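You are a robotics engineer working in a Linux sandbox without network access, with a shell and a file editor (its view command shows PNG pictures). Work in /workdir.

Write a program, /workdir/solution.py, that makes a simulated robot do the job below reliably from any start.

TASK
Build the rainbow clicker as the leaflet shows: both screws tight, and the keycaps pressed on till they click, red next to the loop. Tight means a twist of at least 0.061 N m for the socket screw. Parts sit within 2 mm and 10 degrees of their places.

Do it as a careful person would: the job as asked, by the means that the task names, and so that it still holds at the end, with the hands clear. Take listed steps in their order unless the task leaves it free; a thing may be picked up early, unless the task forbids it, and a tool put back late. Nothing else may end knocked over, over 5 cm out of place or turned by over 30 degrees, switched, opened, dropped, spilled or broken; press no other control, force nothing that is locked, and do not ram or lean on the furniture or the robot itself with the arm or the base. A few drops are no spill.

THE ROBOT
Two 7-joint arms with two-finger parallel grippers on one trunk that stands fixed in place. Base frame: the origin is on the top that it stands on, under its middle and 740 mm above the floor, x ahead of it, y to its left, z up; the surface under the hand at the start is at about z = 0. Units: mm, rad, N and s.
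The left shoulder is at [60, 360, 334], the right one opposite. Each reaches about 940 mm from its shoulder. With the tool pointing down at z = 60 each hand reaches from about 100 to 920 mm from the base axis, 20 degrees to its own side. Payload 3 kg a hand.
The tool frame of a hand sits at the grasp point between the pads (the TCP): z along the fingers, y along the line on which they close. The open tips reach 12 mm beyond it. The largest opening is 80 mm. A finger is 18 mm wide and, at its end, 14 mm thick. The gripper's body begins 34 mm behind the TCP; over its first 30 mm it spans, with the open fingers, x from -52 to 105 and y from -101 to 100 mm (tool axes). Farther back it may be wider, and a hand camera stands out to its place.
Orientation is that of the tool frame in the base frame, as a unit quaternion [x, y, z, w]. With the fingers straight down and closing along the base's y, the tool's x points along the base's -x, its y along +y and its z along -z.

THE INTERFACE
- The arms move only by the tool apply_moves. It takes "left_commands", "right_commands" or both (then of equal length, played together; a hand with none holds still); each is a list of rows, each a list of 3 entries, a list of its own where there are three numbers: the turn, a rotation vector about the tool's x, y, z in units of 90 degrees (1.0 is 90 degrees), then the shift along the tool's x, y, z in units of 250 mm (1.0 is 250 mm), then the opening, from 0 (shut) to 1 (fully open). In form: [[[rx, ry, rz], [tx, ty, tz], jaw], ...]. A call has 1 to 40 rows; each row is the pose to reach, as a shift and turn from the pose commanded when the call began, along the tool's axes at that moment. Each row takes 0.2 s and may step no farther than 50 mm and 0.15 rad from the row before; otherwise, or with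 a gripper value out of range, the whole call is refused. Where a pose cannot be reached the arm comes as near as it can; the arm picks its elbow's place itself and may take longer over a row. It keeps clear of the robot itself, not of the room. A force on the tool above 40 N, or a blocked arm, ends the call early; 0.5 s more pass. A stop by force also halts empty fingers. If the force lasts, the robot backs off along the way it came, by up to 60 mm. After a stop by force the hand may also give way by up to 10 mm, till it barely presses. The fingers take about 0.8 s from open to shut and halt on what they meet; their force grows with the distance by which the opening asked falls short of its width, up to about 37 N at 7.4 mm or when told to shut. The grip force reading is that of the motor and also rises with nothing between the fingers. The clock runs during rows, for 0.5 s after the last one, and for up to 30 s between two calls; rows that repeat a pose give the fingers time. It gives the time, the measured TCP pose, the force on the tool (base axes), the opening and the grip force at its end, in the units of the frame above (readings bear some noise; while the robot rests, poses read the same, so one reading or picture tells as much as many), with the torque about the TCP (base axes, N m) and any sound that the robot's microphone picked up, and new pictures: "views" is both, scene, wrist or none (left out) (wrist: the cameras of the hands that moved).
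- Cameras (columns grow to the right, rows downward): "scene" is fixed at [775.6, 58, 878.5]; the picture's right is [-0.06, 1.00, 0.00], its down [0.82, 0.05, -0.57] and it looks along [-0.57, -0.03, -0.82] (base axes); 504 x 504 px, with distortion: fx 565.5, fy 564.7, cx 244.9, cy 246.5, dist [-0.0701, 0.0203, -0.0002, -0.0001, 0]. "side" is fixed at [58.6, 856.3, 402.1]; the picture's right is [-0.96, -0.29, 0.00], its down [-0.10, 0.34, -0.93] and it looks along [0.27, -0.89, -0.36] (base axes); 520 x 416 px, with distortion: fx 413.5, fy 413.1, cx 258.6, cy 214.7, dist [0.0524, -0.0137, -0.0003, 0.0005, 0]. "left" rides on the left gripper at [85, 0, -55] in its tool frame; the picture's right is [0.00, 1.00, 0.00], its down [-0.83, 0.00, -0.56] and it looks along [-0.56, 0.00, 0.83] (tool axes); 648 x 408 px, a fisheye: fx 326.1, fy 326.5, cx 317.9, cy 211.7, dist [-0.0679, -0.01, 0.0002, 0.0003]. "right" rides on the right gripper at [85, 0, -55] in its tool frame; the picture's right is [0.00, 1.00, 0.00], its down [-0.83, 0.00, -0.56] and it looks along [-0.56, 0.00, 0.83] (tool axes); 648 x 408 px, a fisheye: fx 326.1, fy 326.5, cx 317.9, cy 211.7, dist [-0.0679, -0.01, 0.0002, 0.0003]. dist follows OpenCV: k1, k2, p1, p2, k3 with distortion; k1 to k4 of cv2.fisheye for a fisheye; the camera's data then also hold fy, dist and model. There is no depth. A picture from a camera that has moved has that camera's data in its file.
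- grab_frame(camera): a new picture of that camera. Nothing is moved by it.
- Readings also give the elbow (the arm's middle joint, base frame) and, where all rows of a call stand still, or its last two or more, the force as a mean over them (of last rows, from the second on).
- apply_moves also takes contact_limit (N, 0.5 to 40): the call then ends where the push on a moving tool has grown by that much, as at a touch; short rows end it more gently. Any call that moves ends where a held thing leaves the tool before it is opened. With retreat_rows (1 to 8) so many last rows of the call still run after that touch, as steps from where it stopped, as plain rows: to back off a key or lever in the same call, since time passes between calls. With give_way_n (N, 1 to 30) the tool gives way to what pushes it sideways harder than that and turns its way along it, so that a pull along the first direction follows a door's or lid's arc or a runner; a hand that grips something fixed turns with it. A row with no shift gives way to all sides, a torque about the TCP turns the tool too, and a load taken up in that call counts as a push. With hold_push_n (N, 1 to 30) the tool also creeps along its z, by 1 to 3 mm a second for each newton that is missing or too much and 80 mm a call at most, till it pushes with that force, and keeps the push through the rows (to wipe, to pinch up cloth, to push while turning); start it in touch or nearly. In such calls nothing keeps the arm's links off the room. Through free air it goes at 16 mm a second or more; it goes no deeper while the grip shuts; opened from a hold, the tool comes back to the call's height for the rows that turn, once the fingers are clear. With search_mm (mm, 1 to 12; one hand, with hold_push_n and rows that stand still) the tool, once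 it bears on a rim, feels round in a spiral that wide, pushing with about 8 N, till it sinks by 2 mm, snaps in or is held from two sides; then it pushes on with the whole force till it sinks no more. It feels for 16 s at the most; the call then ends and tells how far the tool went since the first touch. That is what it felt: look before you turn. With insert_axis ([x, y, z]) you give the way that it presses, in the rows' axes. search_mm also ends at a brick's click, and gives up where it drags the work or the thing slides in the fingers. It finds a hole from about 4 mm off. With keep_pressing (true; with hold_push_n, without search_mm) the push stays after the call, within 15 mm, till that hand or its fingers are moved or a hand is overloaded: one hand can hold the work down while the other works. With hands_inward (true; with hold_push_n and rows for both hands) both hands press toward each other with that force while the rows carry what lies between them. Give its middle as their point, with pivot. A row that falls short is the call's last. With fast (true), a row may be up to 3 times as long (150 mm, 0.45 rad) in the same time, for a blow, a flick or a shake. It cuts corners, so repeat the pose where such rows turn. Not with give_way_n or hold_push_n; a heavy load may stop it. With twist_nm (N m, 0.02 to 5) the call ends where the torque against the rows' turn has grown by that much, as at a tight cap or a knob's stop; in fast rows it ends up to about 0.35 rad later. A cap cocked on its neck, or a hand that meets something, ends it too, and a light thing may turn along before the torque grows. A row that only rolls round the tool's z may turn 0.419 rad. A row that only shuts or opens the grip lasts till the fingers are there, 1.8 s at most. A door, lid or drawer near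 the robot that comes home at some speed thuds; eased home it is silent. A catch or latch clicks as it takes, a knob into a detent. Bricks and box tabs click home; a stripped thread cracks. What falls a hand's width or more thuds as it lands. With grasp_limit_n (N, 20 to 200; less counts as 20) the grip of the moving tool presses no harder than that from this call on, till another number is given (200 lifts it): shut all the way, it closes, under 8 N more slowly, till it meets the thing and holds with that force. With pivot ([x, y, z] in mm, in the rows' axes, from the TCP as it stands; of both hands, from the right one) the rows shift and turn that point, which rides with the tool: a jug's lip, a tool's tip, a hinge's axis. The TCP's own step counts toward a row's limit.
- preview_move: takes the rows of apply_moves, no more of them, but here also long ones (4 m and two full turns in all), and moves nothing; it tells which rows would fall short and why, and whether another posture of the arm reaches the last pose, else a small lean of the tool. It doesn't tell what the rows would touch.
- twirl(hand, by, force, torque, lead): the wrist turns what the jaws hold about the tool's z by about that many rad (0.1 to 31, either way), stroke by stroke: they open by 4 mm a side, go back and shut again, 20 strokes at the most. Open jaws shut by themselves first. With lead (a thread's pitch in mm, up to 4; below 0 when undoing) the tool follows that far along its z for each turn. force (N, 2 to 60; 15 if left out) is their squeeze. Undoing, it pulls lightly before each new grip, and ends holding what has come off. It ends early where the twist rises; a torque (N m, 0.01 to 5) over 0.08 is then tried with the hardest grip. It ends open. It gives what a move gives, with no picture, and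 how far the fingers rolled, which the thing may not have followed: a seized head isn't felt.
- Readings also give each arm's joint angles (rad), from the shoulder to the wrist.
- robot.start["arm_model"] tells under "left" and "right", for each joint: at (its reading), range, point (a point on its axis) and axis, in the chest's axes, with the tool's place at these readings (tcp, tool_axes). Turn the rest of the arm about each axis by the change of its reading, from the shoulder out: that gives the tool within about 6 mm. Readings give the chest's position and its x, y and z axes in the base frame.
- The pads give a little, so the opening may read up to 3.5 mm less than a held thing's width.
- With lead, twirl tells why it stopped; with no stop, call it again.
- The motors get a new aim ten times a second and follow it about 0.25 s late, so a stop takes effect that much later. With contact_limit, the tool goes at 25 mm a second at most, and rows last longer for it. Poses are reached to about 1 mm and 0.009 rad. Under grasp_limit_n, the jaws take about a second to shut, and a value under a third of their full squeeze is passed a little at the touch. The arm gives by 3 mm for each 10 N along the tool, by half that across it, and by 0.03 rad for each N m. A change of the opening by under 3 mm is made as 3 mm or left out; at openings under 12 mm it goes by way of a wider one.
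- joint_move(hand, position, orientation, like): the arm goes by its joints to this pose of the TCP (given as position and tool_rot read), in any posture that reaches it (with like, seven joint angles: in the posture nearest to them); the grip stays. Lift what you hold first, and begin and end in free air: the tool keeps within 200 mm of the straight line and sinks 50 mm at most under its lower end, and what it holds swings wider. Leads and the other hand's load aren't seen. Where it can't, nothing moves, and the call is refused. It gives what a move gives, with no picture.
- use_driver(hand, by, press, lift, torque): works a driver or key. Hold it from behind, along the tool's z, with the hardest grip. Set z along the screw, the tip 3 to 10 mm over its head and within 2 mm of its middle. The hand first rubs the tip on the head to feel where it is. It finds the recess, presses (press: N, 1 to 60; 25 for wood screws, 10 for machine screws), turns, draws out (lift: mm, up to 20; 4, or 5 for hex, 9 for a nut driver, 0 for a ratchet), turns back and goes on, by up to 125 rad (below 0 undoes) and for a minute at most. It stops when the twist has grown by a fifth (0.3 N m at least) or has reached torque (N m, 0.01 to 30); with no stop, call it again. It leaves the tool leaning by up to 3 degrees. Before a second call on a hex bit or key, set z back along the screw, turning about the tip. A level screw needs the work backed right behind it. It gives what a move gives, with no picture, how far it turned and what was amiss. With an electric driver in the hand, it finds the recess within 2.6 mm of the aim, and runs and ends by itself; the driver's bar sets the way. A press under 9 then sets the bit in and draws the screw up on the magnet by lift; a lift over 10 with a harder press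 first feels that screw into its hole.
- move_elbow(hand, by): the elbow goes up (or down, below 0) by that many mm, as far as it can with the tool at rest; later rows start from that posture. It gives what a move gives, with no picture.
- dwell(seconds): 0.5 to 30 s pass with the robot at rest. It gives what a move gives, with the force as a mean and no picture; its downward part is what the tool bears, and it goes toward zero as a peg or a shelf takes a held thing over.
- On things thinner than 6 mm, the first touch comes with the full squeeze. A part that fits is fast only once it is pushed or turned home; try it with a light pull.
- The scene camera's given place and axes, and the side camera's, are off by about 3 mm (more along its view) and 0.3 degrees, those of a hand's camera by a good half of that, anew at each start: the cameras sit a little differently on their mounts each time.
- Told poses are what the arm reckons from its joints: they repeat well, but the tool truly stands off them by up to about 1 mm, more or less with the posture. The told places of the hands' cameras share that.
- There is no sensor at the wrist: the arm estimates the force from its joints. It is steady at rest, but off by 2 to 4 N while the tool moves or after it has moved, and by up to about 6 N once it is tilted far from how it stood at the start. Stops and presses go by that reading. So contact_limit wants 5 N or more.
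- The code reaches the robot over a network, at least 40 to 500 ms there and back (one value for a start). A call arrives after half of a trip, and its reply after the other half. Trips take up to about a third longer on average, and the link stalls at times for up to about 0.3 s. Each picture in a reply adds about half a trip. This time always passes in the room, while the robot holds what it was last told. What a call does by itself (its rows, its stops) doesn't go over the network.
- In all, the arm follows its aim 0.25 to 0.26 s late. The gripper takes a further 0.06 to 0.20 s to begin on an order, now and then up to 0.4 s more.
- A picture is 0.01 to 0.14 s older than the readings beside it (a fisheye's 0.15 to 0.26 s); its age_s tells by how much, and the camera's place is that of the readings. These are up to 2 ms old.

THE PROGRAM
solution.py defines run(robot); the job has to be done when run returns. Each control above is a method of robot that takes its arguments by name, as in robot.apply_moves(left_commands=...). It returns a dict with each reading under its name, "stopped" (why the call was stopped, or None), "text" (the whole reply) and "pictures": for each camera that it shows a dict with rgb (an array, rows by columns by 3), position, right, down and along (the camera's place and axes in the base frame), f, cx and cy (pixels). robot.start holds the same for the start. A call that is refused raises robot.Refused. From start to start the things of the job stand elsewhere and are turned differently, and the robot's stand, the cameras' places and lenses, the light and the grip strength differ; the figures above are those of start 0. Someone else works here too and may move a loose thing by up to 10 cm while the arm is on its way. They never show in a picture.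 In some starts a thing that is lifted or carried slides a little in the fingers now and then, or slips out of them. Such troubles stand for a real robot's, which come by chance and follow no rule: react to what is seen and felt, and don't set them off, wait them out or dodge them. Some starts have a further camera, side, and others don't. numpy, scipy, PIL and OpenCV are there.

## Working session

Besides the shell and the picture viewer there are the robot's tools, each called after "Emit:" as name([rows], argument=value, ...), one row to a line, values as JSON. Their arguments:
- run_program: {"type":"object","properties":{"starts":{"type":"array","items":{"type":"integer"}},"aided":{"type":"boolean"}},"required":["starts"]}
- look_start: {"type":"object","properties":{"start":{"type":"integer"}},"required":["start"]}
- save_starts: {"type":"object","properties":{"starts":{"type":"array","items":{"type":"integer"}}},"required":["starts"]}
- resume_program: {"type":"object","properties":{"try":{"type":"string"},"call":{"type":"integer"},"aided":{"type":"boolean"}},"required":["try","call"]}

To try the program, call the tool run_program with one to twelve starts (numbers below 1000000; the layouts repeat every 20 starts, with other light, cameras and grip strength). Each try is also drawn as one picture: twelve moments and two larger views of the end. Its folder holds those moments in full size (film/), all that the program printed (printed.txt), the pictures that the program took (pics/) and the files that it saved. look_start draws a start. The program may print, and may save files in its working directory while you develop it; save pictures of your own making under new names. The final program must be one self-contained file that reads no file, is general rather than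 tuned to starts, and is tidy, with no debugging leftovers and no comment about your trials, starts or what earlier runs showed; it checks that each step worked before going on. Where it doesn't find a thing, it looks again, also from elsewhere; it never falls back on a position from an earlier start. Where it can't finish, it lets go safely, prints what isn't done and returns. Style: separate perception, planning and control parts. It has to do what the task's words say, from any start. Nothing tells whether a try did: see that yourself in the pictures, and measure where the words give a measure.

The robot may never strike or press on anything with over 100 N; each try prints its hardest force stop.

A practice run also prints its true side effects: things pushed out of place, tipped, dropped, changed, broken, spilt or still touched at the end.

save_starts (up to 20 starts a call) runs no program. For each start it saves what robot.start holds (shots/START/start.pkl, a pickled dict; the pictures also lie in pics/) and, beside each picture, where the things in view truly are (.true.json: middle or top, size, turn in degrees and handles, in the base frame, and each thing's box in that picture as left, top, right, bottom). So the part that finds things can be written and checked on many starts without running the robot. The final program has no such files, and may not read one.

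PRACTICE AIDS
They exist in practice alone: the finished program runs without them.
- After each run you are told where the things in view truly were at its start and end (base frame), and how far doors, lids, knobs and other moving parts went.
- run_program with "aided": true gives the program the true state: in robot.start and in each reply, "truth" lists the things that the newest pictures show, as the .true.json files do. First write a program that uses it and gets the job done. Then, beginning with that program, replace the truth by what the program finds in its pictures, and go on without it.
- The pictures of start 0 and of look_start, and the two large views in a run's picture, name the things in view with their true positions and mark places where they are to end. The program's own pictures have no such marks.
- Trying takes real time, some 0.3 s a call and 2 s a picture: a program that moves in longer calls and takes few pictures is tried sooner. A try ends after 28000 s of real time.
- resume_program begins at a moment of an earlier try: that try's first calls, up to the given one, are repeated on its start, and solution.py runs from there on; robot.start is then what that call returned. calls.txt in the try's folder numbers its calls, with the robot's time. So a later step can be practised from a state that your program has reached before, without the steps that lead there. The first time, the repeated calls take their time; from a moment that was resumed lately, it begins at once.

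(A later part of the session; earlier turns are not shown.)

View /workdir/pics/a.png

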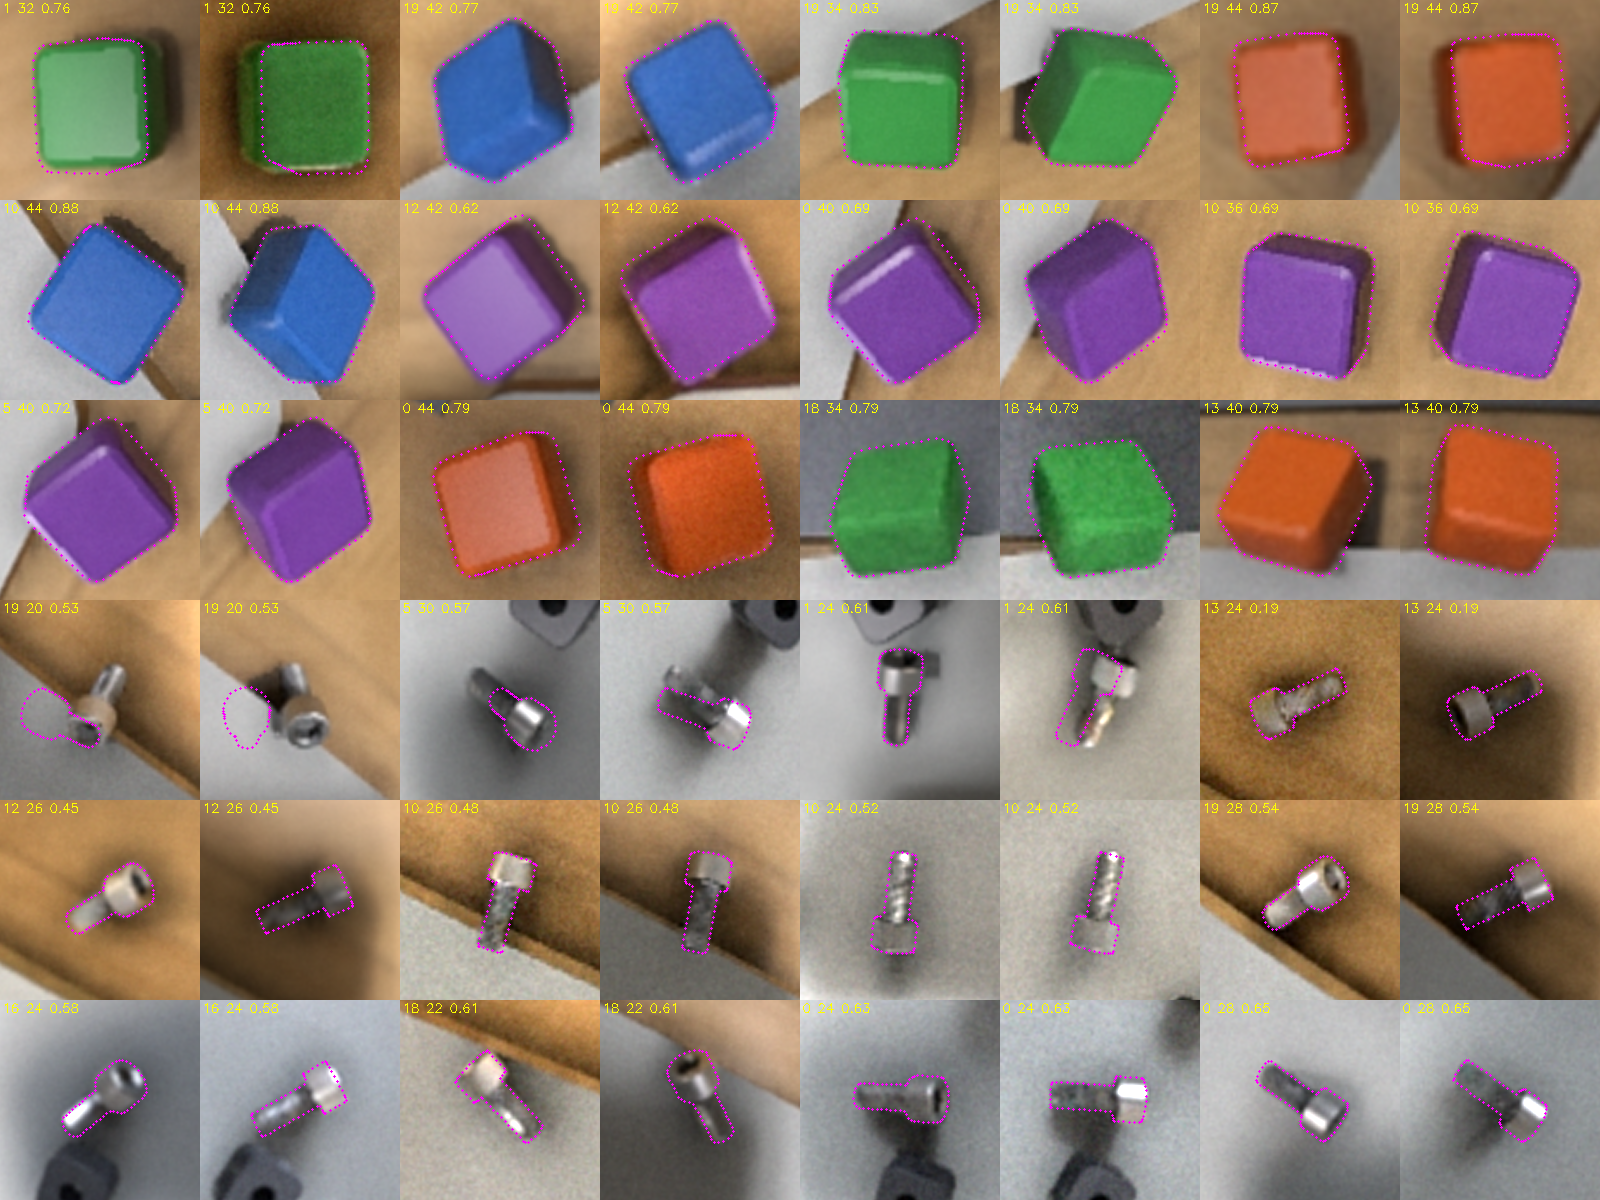

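```bash
cd /workdir && ls -la . src dev && cat build.sh
```

```text
.:
total 108
drwxr-xr-x  9 agent agent  4096 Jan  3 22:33 .
drwxr-xr-x 22 root  root   4096 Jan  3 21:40 ..
drwxr-xr-x  2 agent agent  4096 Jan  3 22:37 __pycache__
-rwxr-xr-x  1 agent agent   148 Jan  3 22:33 build.sh
drwxr-xr-x  2 agent agent  4096 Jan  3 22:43 dev
-rw-r--r--  1 agent agent   776 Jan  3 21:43 dump.py
drwxr-xr-x  2 agent agent  4096 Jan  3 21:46 pics
drwxr-xr-x 34 agent agent  4096 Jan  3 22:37 runs
drwxr-xr-x 22 agent agent  4096 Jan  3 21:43 shots
-rw-r--r--  1 agent agent 60301 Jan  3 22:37 solution.py
drwxr-xr-x  2 agent agent  4096 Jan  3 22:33 src
drwxr-xr-x  3 agent agent  4096 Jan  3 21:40 start0

dev:
total 64
drwxr-xr-x 2 agent agent 4096 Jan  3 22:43 .
drwxr-xr-x 9 agent agent 4096 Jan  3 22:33 ..
-rw-r--r-- 1 agent agent 2976 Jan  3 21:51 ba.py
-rw-r--r-- 1 agent agent 2582 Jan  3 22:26 cam.py
-rw-r--r-- 1 agent agent 1917 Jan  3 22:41 dv.py
-rw-r--r-- 1 agent agent  660 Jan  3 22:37 ed.py
-rw-r--r-- 1 agent agent 2555 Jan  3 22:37 hooks.py
-rw-r--r-- 1 agent agent 5344 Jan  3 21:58 lib0.py
-rw-r--r-- 1 agent agent  832 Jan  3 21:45 mont.py
-rw-r--r-- 1 agent agent  826 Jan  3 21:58 t1.py
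-rw-r--r-- 1 agent agent  812 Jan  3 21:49 t2.py
-rw-r--r-- 1 agent agent 1442 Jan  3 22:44 t_fit.py
-rw-r--r-- 1 agent agent 2371 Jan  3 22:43 t_shape.py
-rw-r--r-- 1 agent agent 1153 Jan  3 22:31 t_survey.py
-rw-r--r-- 1 agent agent  956 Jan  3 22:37 x_inspect.py

src:
total 84
drwxr-xr-x 2 agent agent  4096 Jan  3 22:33 .
drwxr-xr-x 9 agent agent  4096 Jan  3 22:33 ..
-rw-r--r-- 1 agent agent  4963 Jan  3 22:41 0_geometry.py
-rw-r--r-- 1 agent agent 14844 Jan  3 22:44 1_perception.py
-rw-r--r-- 1 agent agent  6573 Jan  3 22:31 2_scene.py
-rw-r--r-- 1 agent agent  8821 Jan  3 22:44 3_parts.py
-rw-r--r-- 1 agent agent 17036 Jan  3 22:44 4_planning.py
-rw-r--r-- 1 agent agent  7887 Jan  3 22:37 6_control.py
-rw-r--r-- 1 agent agent  3376 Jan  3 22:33 7_job.py
#!/bin/bash
# usage: build.sh [extra dev files]
cd /workdir; cat src/*.py "$@" > solution.py; python -m py_compile solution.py && wc -l solution.py
```

```bash
cd /workdir && cat src/0_geometry.py src/1_perception.py
```

```text
"""Builds the rainbow clicker: six switches, the top plate, two screws and six keycaps.

The file has five parts: geometry, perception, planning, control and the job itself.
Lengths are in mm and angles in rad. A part's own frame has its z along its axis, pointing up when
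the part is built in. The kit's frame lies on the mat under the middle of the case, with x along
the case and y toward the top plate's rest.
"""
import heapq
import itertools
from functools import cached_property

import cv2
import numpy as np
from scipy.spatial.transform import Rotation

# ======================================================================================
# Geometry
# ======================================================================================

DEG = np.pi / 180
UP = np.array([0.0, 0.0, 1.0])
HANDS = ("left", "right")
CAMERA_PLACE = np.array([85.0, 0.0, -55.0])
norm = np.linalg.norm


def unit(vector):
    return vector / (norm(vector, axis=-1, keepdims=True) + 1e-12)


def cross(a, b):
    return a[..., [1, 2, 0]] * b[..., [2, 0, 1]] - a[..., [2, 0, 1]] * b[..., [1, 2, 0]]


def wrap(angle, period=2 * np.pi):
    return (angle + period / 2) % period - period / 2


def ramp(value, zero, one):
    return np.clip((value - zero) / (one - zero), 0, 1)


def lattice(*axes):
    """All combinations of the given coordinates, one point to a row."""
    return np.stack(np.meshgrid(*axes, indexing="ij"), -1).reshape(-1, len(axes)).astype(float)


def turn(vector):
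    """The rotation matrix of a rotation vector."""
    return cv2.Rodrigues(np.array(vector, float))[0]


def turn_vector(matrix):
    return Rotation.from_matrix(matrix).as_rotvec()


def swing(start, end):
    """The rotation vector of the least turn that takes one direction to another."""
    axis = cross(start, end)
    return unit(axis) * np.arctan2(norm(axis), start @ end)


def leaning(heading, tilt=0.0, spin=0.0):
    """Axes whose z leans from the vertical toward a heading."""
    return turn(UP * heading) @ turn([0, tilt, 0]) @ turn(UP * spin)


def tool_axes(yaw, tilt=0.0):
    """Axes of a hand pointing down. At yaw 0 its camera is on the robot's side; tilt raises it."""
    return turn(UP * yaw) @ np.diag([-1.0, 1.0, -1.0]) @ turn([0, tilt, 0])


class Pose:
    """A place p and axes R. Calling it takes points from its own frame to the outer one."""

    def __init__(self, p=(0, 0, 0), R=np.eye(3)):
        self.p, self.R = np.array(p, float), R

    def __call__(self, points):
        return np.asarray(points, float) @ self.R.T + self.p

    def __matmul__(self, other):
        return Pose(self(other.p), self.R @ other.R)

    @property
    def inverse(self):
        return Pose(-self.p @ self.R, self.R.T)

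    @property
    def tilt(self):
        return np.arccos(np.clip(self.R[2, 2], -1, 1))

    @property
    def yaw(self):
        return np.arctan2(self.R[1, 0], self.R[0, 0])

    def shifted(self, shift):
        return Pose(self.p + shift, self.R)

    def nudged(self, twist):
        """The pose after a shift and a turn (six numbers) along and about its own axes."""
        return self @ Pose(twist[:3], turn(twist[3:]))

    def twist_to(self, other):
        step = self.inverse @ other
        return np.r_[step.p, turn_vector(step.R)]

    def levelled(self):
        return Pose(self.p, leaning(self.yaw))


class Box:
    """A box between two corners in a frame, with room of `margin` kept all round it."""

    def __init__(self, frame, low, high, margin=0.0):
        self.pose = frame @ Pose(np.add(low, high) / 2)
        self.half = np.abs(np.subtract(high, low)) / 2
        self.margin = margin

    def moved(self, frame):
        return Box(frame @ self.pose, -self.half, self.half, self.margin)

    def points(self, count=2, margin=0.0):
        return self.pose(lattice(*[np.linspace(-1, 1, count)] * 3) * (self.half + margin))

    def distance(self, points):
        outside = np.maximum(np.abs(self.pose.inverse(points)) - self.half, 0)
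        return norm(outside, axis=-1) - self.margin

    def hides(self, eye, points):
        """Whether the box lies on the lines of sight from the eye to the points."""
        start = self.pose.inverse(eye)
        way = self.pose.inverse(points) - start + 1e-9
        half = self.half + self.margin
        near, far = (-half - start) / way, (half - start) / way
        enter, leave = np.minimum(near, far).max(-1), np.maximum(near, far).min(-1)
        return (enter < leave) & (enter < 1) & (leave > 0)


def finger_boxes(tool, opening):
    boxes = []
    for side in (-1, 1):
        inner = side * opening / 2
        boxes += [Box(tool, (-9, inner, -8), (9, inner + side * 14, 11.8)),
                  Box(tool, (-10, inner + side * 5, -19), (10, inner + side * 21, -2)),
                  Box(tool, (-10.5, inner + side * 5, -33), (10.5, inner + side * 27, -13))]
    return boxes


def palm_box(tool):
    return Box(tool, (-19, -101, -62), (19, 101, -32), 1)


# ======================================================================================
# Perception: pictures
# ======================================================================================

CAP_COLOURS = ("red", "orange", "yellow", "green", "blue", "purple")
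# Lowest and highest hue (degrees) and least saturation of each paint under white light.
PAINTS = {
    "red": (-20, 7, 0.3), "orange": (9, 24, 0.45), "yellow": (40, 66, 0.32),
    "green": (100, 148, 0.25), "blue": (200, 240, 0.3), "purple": (252, 305, 0.22),
    "teal": (158, 187, 0.25), "stem": (194, 226, 0.33), "wood": (24, 40, 0.24),
}
EDGE_DIRECTIONS = 8


class View:
    """One picture of a hand's fisheye camera."""

    def __init__(self, picture, hand, tool, opening):
        left, _, right = np.linalg.svd(np.column_stack([picture[k] for k in ("right", "down", "along")]))
        self.told = Pose(picture["position"], left @ right)
        self.picture, self.hand, self.tool, self.opening = picture, hand, tool, opening
        self.focal = np.array([picture["f"], picture["fy"]])
        self.centre = np.array([picture["cx"], picture["cy"]])
        self.bend = np.r_[picture["dist"][::-1], 1.0]
        self.correct(np.zeros(6), np.ones(3))

    def correct(self, mount, gains):
        """Starts afresh from the picture, with the camera's true mount and its white balance."""
        for name in ("smooth", "hsv", "backdrop", "edges"):
            vars(self).pop(name, None)
        self.camera = self.told.nudged(mount)
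        self.rgb = np.float32(self.picture["rgb"] * gains)
        self.maps = {}
        self.clear = np.zeros(self.rgb.shape[:2], np.uint8)
        cv2.circle(self.clear, [int(c) for c in self.centre], int(0.95 * self.focal[0]), 1, -1)
        self.clear[:3] = self.clear[-3:] = 0
        self.cover(finger_boxes(self.tool, self.opening))
        rim = self.project(self.tool(lattice([21], np.linspace(-110, 110, 23), [-31])))
        cv2.fillPoly(self.clear, [np.int32(np.vstack([rim, rim[::-1] + [0, 300]]))], 0)

    def cover(self, boxes):
        """Rules out the pixels that these boxes take up."""
        for box in boxes:
            hull = cv2.convexHull(np.int32(np.round(self.project(box.points(3)))))
            cv2.fillConvexPoly(self.clear, hull, 0)

    def project(self, points):
        local = (np.asarray(points, float) - self.camera.p) @ self.camera.R
        radius = np.hypot(local[..., 0], local[..., 1]) + 1e-12
        angle = np.arctan2(radius, local[..., 2])
        scale = angle * np.polyval(self.bend, np.minimum(angle, 1.5) ** 2) / radius
        return local[..., :2] * scale[..., None] * self.focal + self.centre

    def rays(self, pixels):
        flat = (np.asarray(pixels, float) - self.centre) / self.focal
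        angle = bent = norm(flat, axis=-1, keepdims=True) + 1e-12
        for _ in range(8):
            angle = bent / np.polyval(self.bend, angle ** 2)
        return np.concatenate([flat / bent * np.sin(angle), np.cos(angle)], -1) @ self.camera.R.T

    def hit(self, pixels, height):
        rays = self.rays(pixels)
        return self.camera.p + rays * (height - self.camera.p[2]) / np.minimum(rays[..., 2:], -1e-3)

    def scale(self, point):
        """Pixels to the millimetre at a point."""
        return self.focal[0] / norm(point - self.camera.p)

    def sample(self, image, pixels):
        flat = np.float32(pixels).reshape(-1, 2)
        rows = np.resize(flat, (len(flat) // 1024 + 1, 1024, 2))
        values = cv2.remap(image, rows, None, cv2.INTER_LINEAR).reshape(-1, *image.shape[2:])
        return values[:len(flat)].reshape(np.shape(pixels)[:-1] + image.shape[2:])

    def read(self, image, points):
        return self.sample(image, self.project(points))

    def sees(self, points):
        return self.read(self.clear, points) > 0

    @cached_property
    def smooth(self):
        return cv2.GaussianBlur(self.rgb, (0, 0), 0.8)

    @cached_property
    def hsv(self):
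        return cv2.cvtColor(self.smooth, cv2.COLOR_RGB2HSV)

    @cached_property
    def backdrop(self):
        """The picture with the small things taken out of it."""
        return cv2.medianBlur(np.clip(self.rgb, 0, 255).astype(np.uint8), 81).astype(np.float32)

    def paint(self, name):
        """How surely each pixel shows a paint, from 0 to 1."""
        if name not in self.maps:
            hue, saturation, value = cv2.split(self.hsv)
            if name == "black":
                sure = ramp(value / (self.backdrop.max(2) + 1), 0.62, 0.38) * ramp(saturation, 0.6, 0.4)
            elif name in ("grey", "steel"):
                sure = ramp(saturation, 0.42, 0.22)
                if name == "grey":
                    sure = sure * (1 - self.paint("black"))
            else:
                low, high, least = PAINTS[name]
                beyond = np.abs(wrap(hue - (low + high) / 2, 360)) - (high - low) / 2
                sure = ramp(beyond, 2, -2) * ramp(saturation, least - 0.07, least + 0.07)
                sure = sure * ramp(saturation * value, 5, 11)
            self.maps[name] = np.float32(sure * self.clear)
        return self.maps[name]

    @cached_property
    def edges(self):
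        """For each direction across an edge, how surely each pixel lies on such an edge."""
        light = cv2.GaussianBlur(self.smooth.mean(2), (0, 0), 4) + 25
        dx, dy = (cv2.Sobel(self.smooth, -1, *order) / 8 / light[..., None] for order in ((1, 0), (0, 1)))
        angles = np.arange(EDGE_DIRECTIONS) * np.pi / EDGE_DIRECTIONS
        slope = np.array([norm(dx * np.float32(np.cos(a)) + dy * np.float32(np.sin(a)), axis=2) for a in angles])
        along = np.roll(slope, EDGE_DIRECTIONS // 2, 0)
        return np.float32((slope - along) / (slope + along + 0.07) * self.clear)


# ======================================================================================
# Perception: shapes and how they are fitted to pictures
# ======================================================================================

def ring(radius, z, sides=16, x=0.0):
    angles = np.arange(sides) * 2 * np.pi / sides
    return np.c_[x + radius * np.cos(angles), radius * np.sin(angles), np.full(sides, z)]


def oblong(length, width, z, corner=0.0, x=0.0):
    signs = np.array([(1, 1), (-1, 1), (-1, -1), (1, -1)])
    angles = (np.arange(4)[:, None] + (np.linspace(0, 1, 4) if corner else 0)) * np.pi / 2
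    arcs = corner * np.stack([np.cos(angles), np.sin(angles)], -1)
    flat = ((signs * (np.array([length, width]) / 2 - corner))[:, None] + arcs).reshape(-1, 2)
    return np.c_[flat + [x, 0], np.full(len(flat), z)]


def square(side, z, corner=0.0, x=0.0):
    return oblong(side, side, z, corner, x)


def walk(loop, pitch):
    """Evenly spaced points on a closed line, and its direction at each."""
    steps = np.roll(loop, -1, 0) - loop
    ends = np.cumsum(norm(steps, axis=1))
    at = np.arange(pitch / 2, ends[-1], pitch)
    index = np.searchsorted(ends, at)
    directions = unit(steps)[index]
    return loop[index] + steps[index] - directions * (ends[index] - at)[:, None], directions


def depth_inside(hull, pixels):
    """How far pixels lie within a convex polygon; below 0 outside."""
    steps = unit(np.roll(hull, -1, 0) - hull)
    inward = np.c_[-steps[:, 1], steps[:, 0]]
    return (pixels @ inward.T - (hull * inward).sum(1)).min(1)


class Shape:
    """Convex painted solids stacked along z, and lines that show on faces turned up."""

    def __init__(self, solids=(), marks=(), pitch=1.5):
        self.solids = [(paint, np.vstack(loops)) for paint, *loops in solids]
        self.marks = [np.vstack(x) for x in zip(*(walk(loop, pitch) for loop in marks))]
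        self.pitch = pitch

    def hulls(self, view, pose):
        """Each solid's paint, outline in its own frame and outline in pixels, nearest first."""
        eye = pose.inverse(view.camera.p)[2]
        hulls = []
        for paint, corners in sorted(self.solids, key=lambda s: max(s[1][0, 2] - eye, eye - s[1][-1, 2])):
            pixels = view.project(pose(corners))
            order = cv2.convexHull(np.float32(pixels), returnPoints=False)[:, 0]
            hulls.append((paint, corners[order], pixels[order]))
        return hulls

    def lines(self, view, pose, hulls):
        """The lines that show: paint within, own points, pixels and outward normals of each."""
        found = []
        for index, (paint, loop, _) in enumerate(hulls):
            points, directions = walk(loop, self.pitch)
            pixels = view.project(pose(points))
            shown = np.ones(len(points), bool)
            for other, (other_paint, _, hull) in enumerate(hulls):
                if other < index or (other > index and other_paint == paint):
                    shown &= depth_inside(hull, pixels) < 0.1
            found.append((paint, points[shown], directions[shown]))
        if self.marks and pose.inverse(view.camera.p)[2] > self.marks[0][:, 2].max():
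            found.append((None, *self.marks))
        for paint, points, directions in found:
            if len(points):
                pixels = view.project(pose(points))
                along = unit(view.project(pose(points + 0.1 * directions)) - pixels)
                yield paint, points, pixels, np.c_[along[:, 1], -along[:, 0]]

    def agreement(self, view, pose, shifts=np.zeros((1, 3))):
        """How well the picture bears out the shape at this pose, for each of some small shifts."""
        height, width = view.clear.shape
        moves = np.int32(np.round(view.project(pose.p + shifts) - view.project(pose.p))) @ [1, width]

        def total(image, pixels, layer=0):
            index = np.int32(np.round(pixels)) @ [1, width] + layer * height * width
            return image.ravel().take(index[:, None] + moves, mode="clip").sum(0, dtype=float)

        hulls = self.hulls(view, pose)
        edge = length = fill = area = 0
        for _, _, pixels, normals in self.lines(view, pose, hulls):
            layer = np.round(np.arctan2(normals[:, 1], normals[:, 0]) / np.pi * EDGE_DIRECTIONS)
            edge += total(view.edges, pixels, np.int32(layer) % EDGE_DIRECTIONS)
            length += 0.7 * total(view.clear, pixels) + 0.3 * len(pixels)
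        if hulls:
            every = np.vstack([hull for _, _, hull in hulls])
            step = self.pitch * view.scale(pose.p)
            grid = lattice(*[np.arange(low, high, step) for low, high in zip(every.min(0), every.max(0))])
            for paint, _, hull in hulls:
                within = depth_inside(hull, grid) > 0
                fill += total(view.paint(paint), grid[within]) - 0.6 * total(view.clear, grid[within])
                area += within.sum()
                grid = grid[~within]
        return edge / (length + 1e-9) + fill / (area + 1e-9)

    def misfit(self, view, pose, reach):
        """Finds the picture's edges within `reach` pixels of the shape's lines.

        Gives the matched points, the pixels that each moves per mm along the base's axes, the
        pixels that it has to move, and how many points were in sight.
        """
        steps = np.arange(-reach - 2, reach + 2.01, 0.5)
        terms, in_sight = [], 0
        for paint, points, pixels, normals in self.lines(view, pose, self.hulls(view, pose)):
            scan = pixels[:, None] + normals[:, None] * steps[:, None]
            aside = (normals[:, ::-1] * [1, -1])[:, None]
            colour = sum(view.sample(view.smooth, scan + k * aside) for k in (-1, 0, 1)) / 3
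            slope = norm(colour[:, 4:-2] - colour[:, 2:-4], axis=2) / (colour.mean((1, 2))[:, None] + 25)
            before, here, after = slope[:, :-2], slope[:, 1:-1], slope[:, 2:]
            merit = np.sqrt(here) * (here >= before) * (here >= after) * (here > 0.045)
            merit *= np.exp(-0.5 * (steps[4:-4] / reach) ** 2)
            if paint in PAINTS:
                sure = view.sample(view.paint(paint), scan)
                merit *= ramp(sure[:, :-8] - sure[:, 8:], 0.1, 0.7)
            elif paint == "black":
                merit *= colour[:, 5:-3].sum(2) > colour[:, 3:-5].sum(2)
            best = np.arange(len(points)), merit.argmax(1)
            peak = (before[best] - after[best]) / (before[best] - 2 * here[best] + after[best] - 1e-9)
            offset = steps[4:-4][best[1]] + 0.25 * np.clip(peak, -1, 1)
            shown = view.sample(view.clear, scan[:, 1:-1]).all(1)
            in_sight += shown.sum()
            world = pose(points)
            gain = ((view.project(world[:, None] + 0.1 * np.eye(3)) - pixels[:, None]) * normals[:, None]).sum(2)
            terms.append(np.c_[world, gain * 10, offset][shown & (merit[best] > 0)])
        terms = np.vstack(terms + [np.zeros((0, 7))])
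        return terms[:, :3], terms[:, 3:6], terms[:, 6], in_sight


def twist_gains(frame, points, gains):
    """How edge points move in a picture when a frame that carries them is nudged."""
    return np.c_[gains @ frame.R, cross(points - frame.p, gains) @ frame.R]


def robust_weights(offsets, reach):
    return 1 / (1 + (offsets / max(0.5, reach / 3)) ** 2)


# How far a pose may be drawn along and about the base's axes.
FREE = (3, 3, 3, 0.3, 0.3, 0.3)
LEVEL = (3, 3, 0.01, 1e-4, 1e-4, 0.3)


def align(views, shape, pose, slack=FREE, reaches=(3, 3, 2, 2, 1.5), axes=np.eye(3)):
    """Draws a pose onto the edges in the views. `slack` is how far it may be off along and about `axes`."""
    stiffness, moved = np.diag(1 / np.square(slack)), np.zeros(6)
    for reach in reaches:
        frame = Pose(pose.p, axes)
        matrix, pull = stiffness.copy(), -stiffness @ moved
        for view in views:
            points, gains, offsets, _ = shape.misfit(view, pose, reach)
            rows = twist_gains(frame, points, gains)
            weighted = rows.T * robust_weights(offsets, reach)
            matrix += weighted @ rows
            pull += weighted @ offsets
        twist = np.linalg.solve(matrix, pull)
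        pose, moved = frame.nudged(twist) @ frame.inverse @ pose, moved + twist
    return pose


def edge_share(views, shape, pose):
    """The share of the shape's lines in sight that lie on an edge of the picture."""
    misfits = [shape.misfit(view, pose, 2) for view in views]
    return sum((np.abs(m[2]) < 1).sum() for m in misfits) / max(8, sum(m[3] for m in misfits))


def agreement(views, shape, pose, shifts=np.zeros((1, 3))):
    return np.mean([shape.agreement(view, pose, shifts) for view in views], 0)


def search(views, shape, poses, shifts, keep=1):
    """The best few of the poses, each moved by the shift that suits it best."""
    ranked = []
    for pose in poses:
        scores = agreement(views, shape, pose, shifts)
        ranked.append((scores.max(), pose.shifted(shifts[scores.argmax()])))
    return [pose for _, pose in sorted(ranked, key=lambda entry: -entry[0])[:keep]]
```

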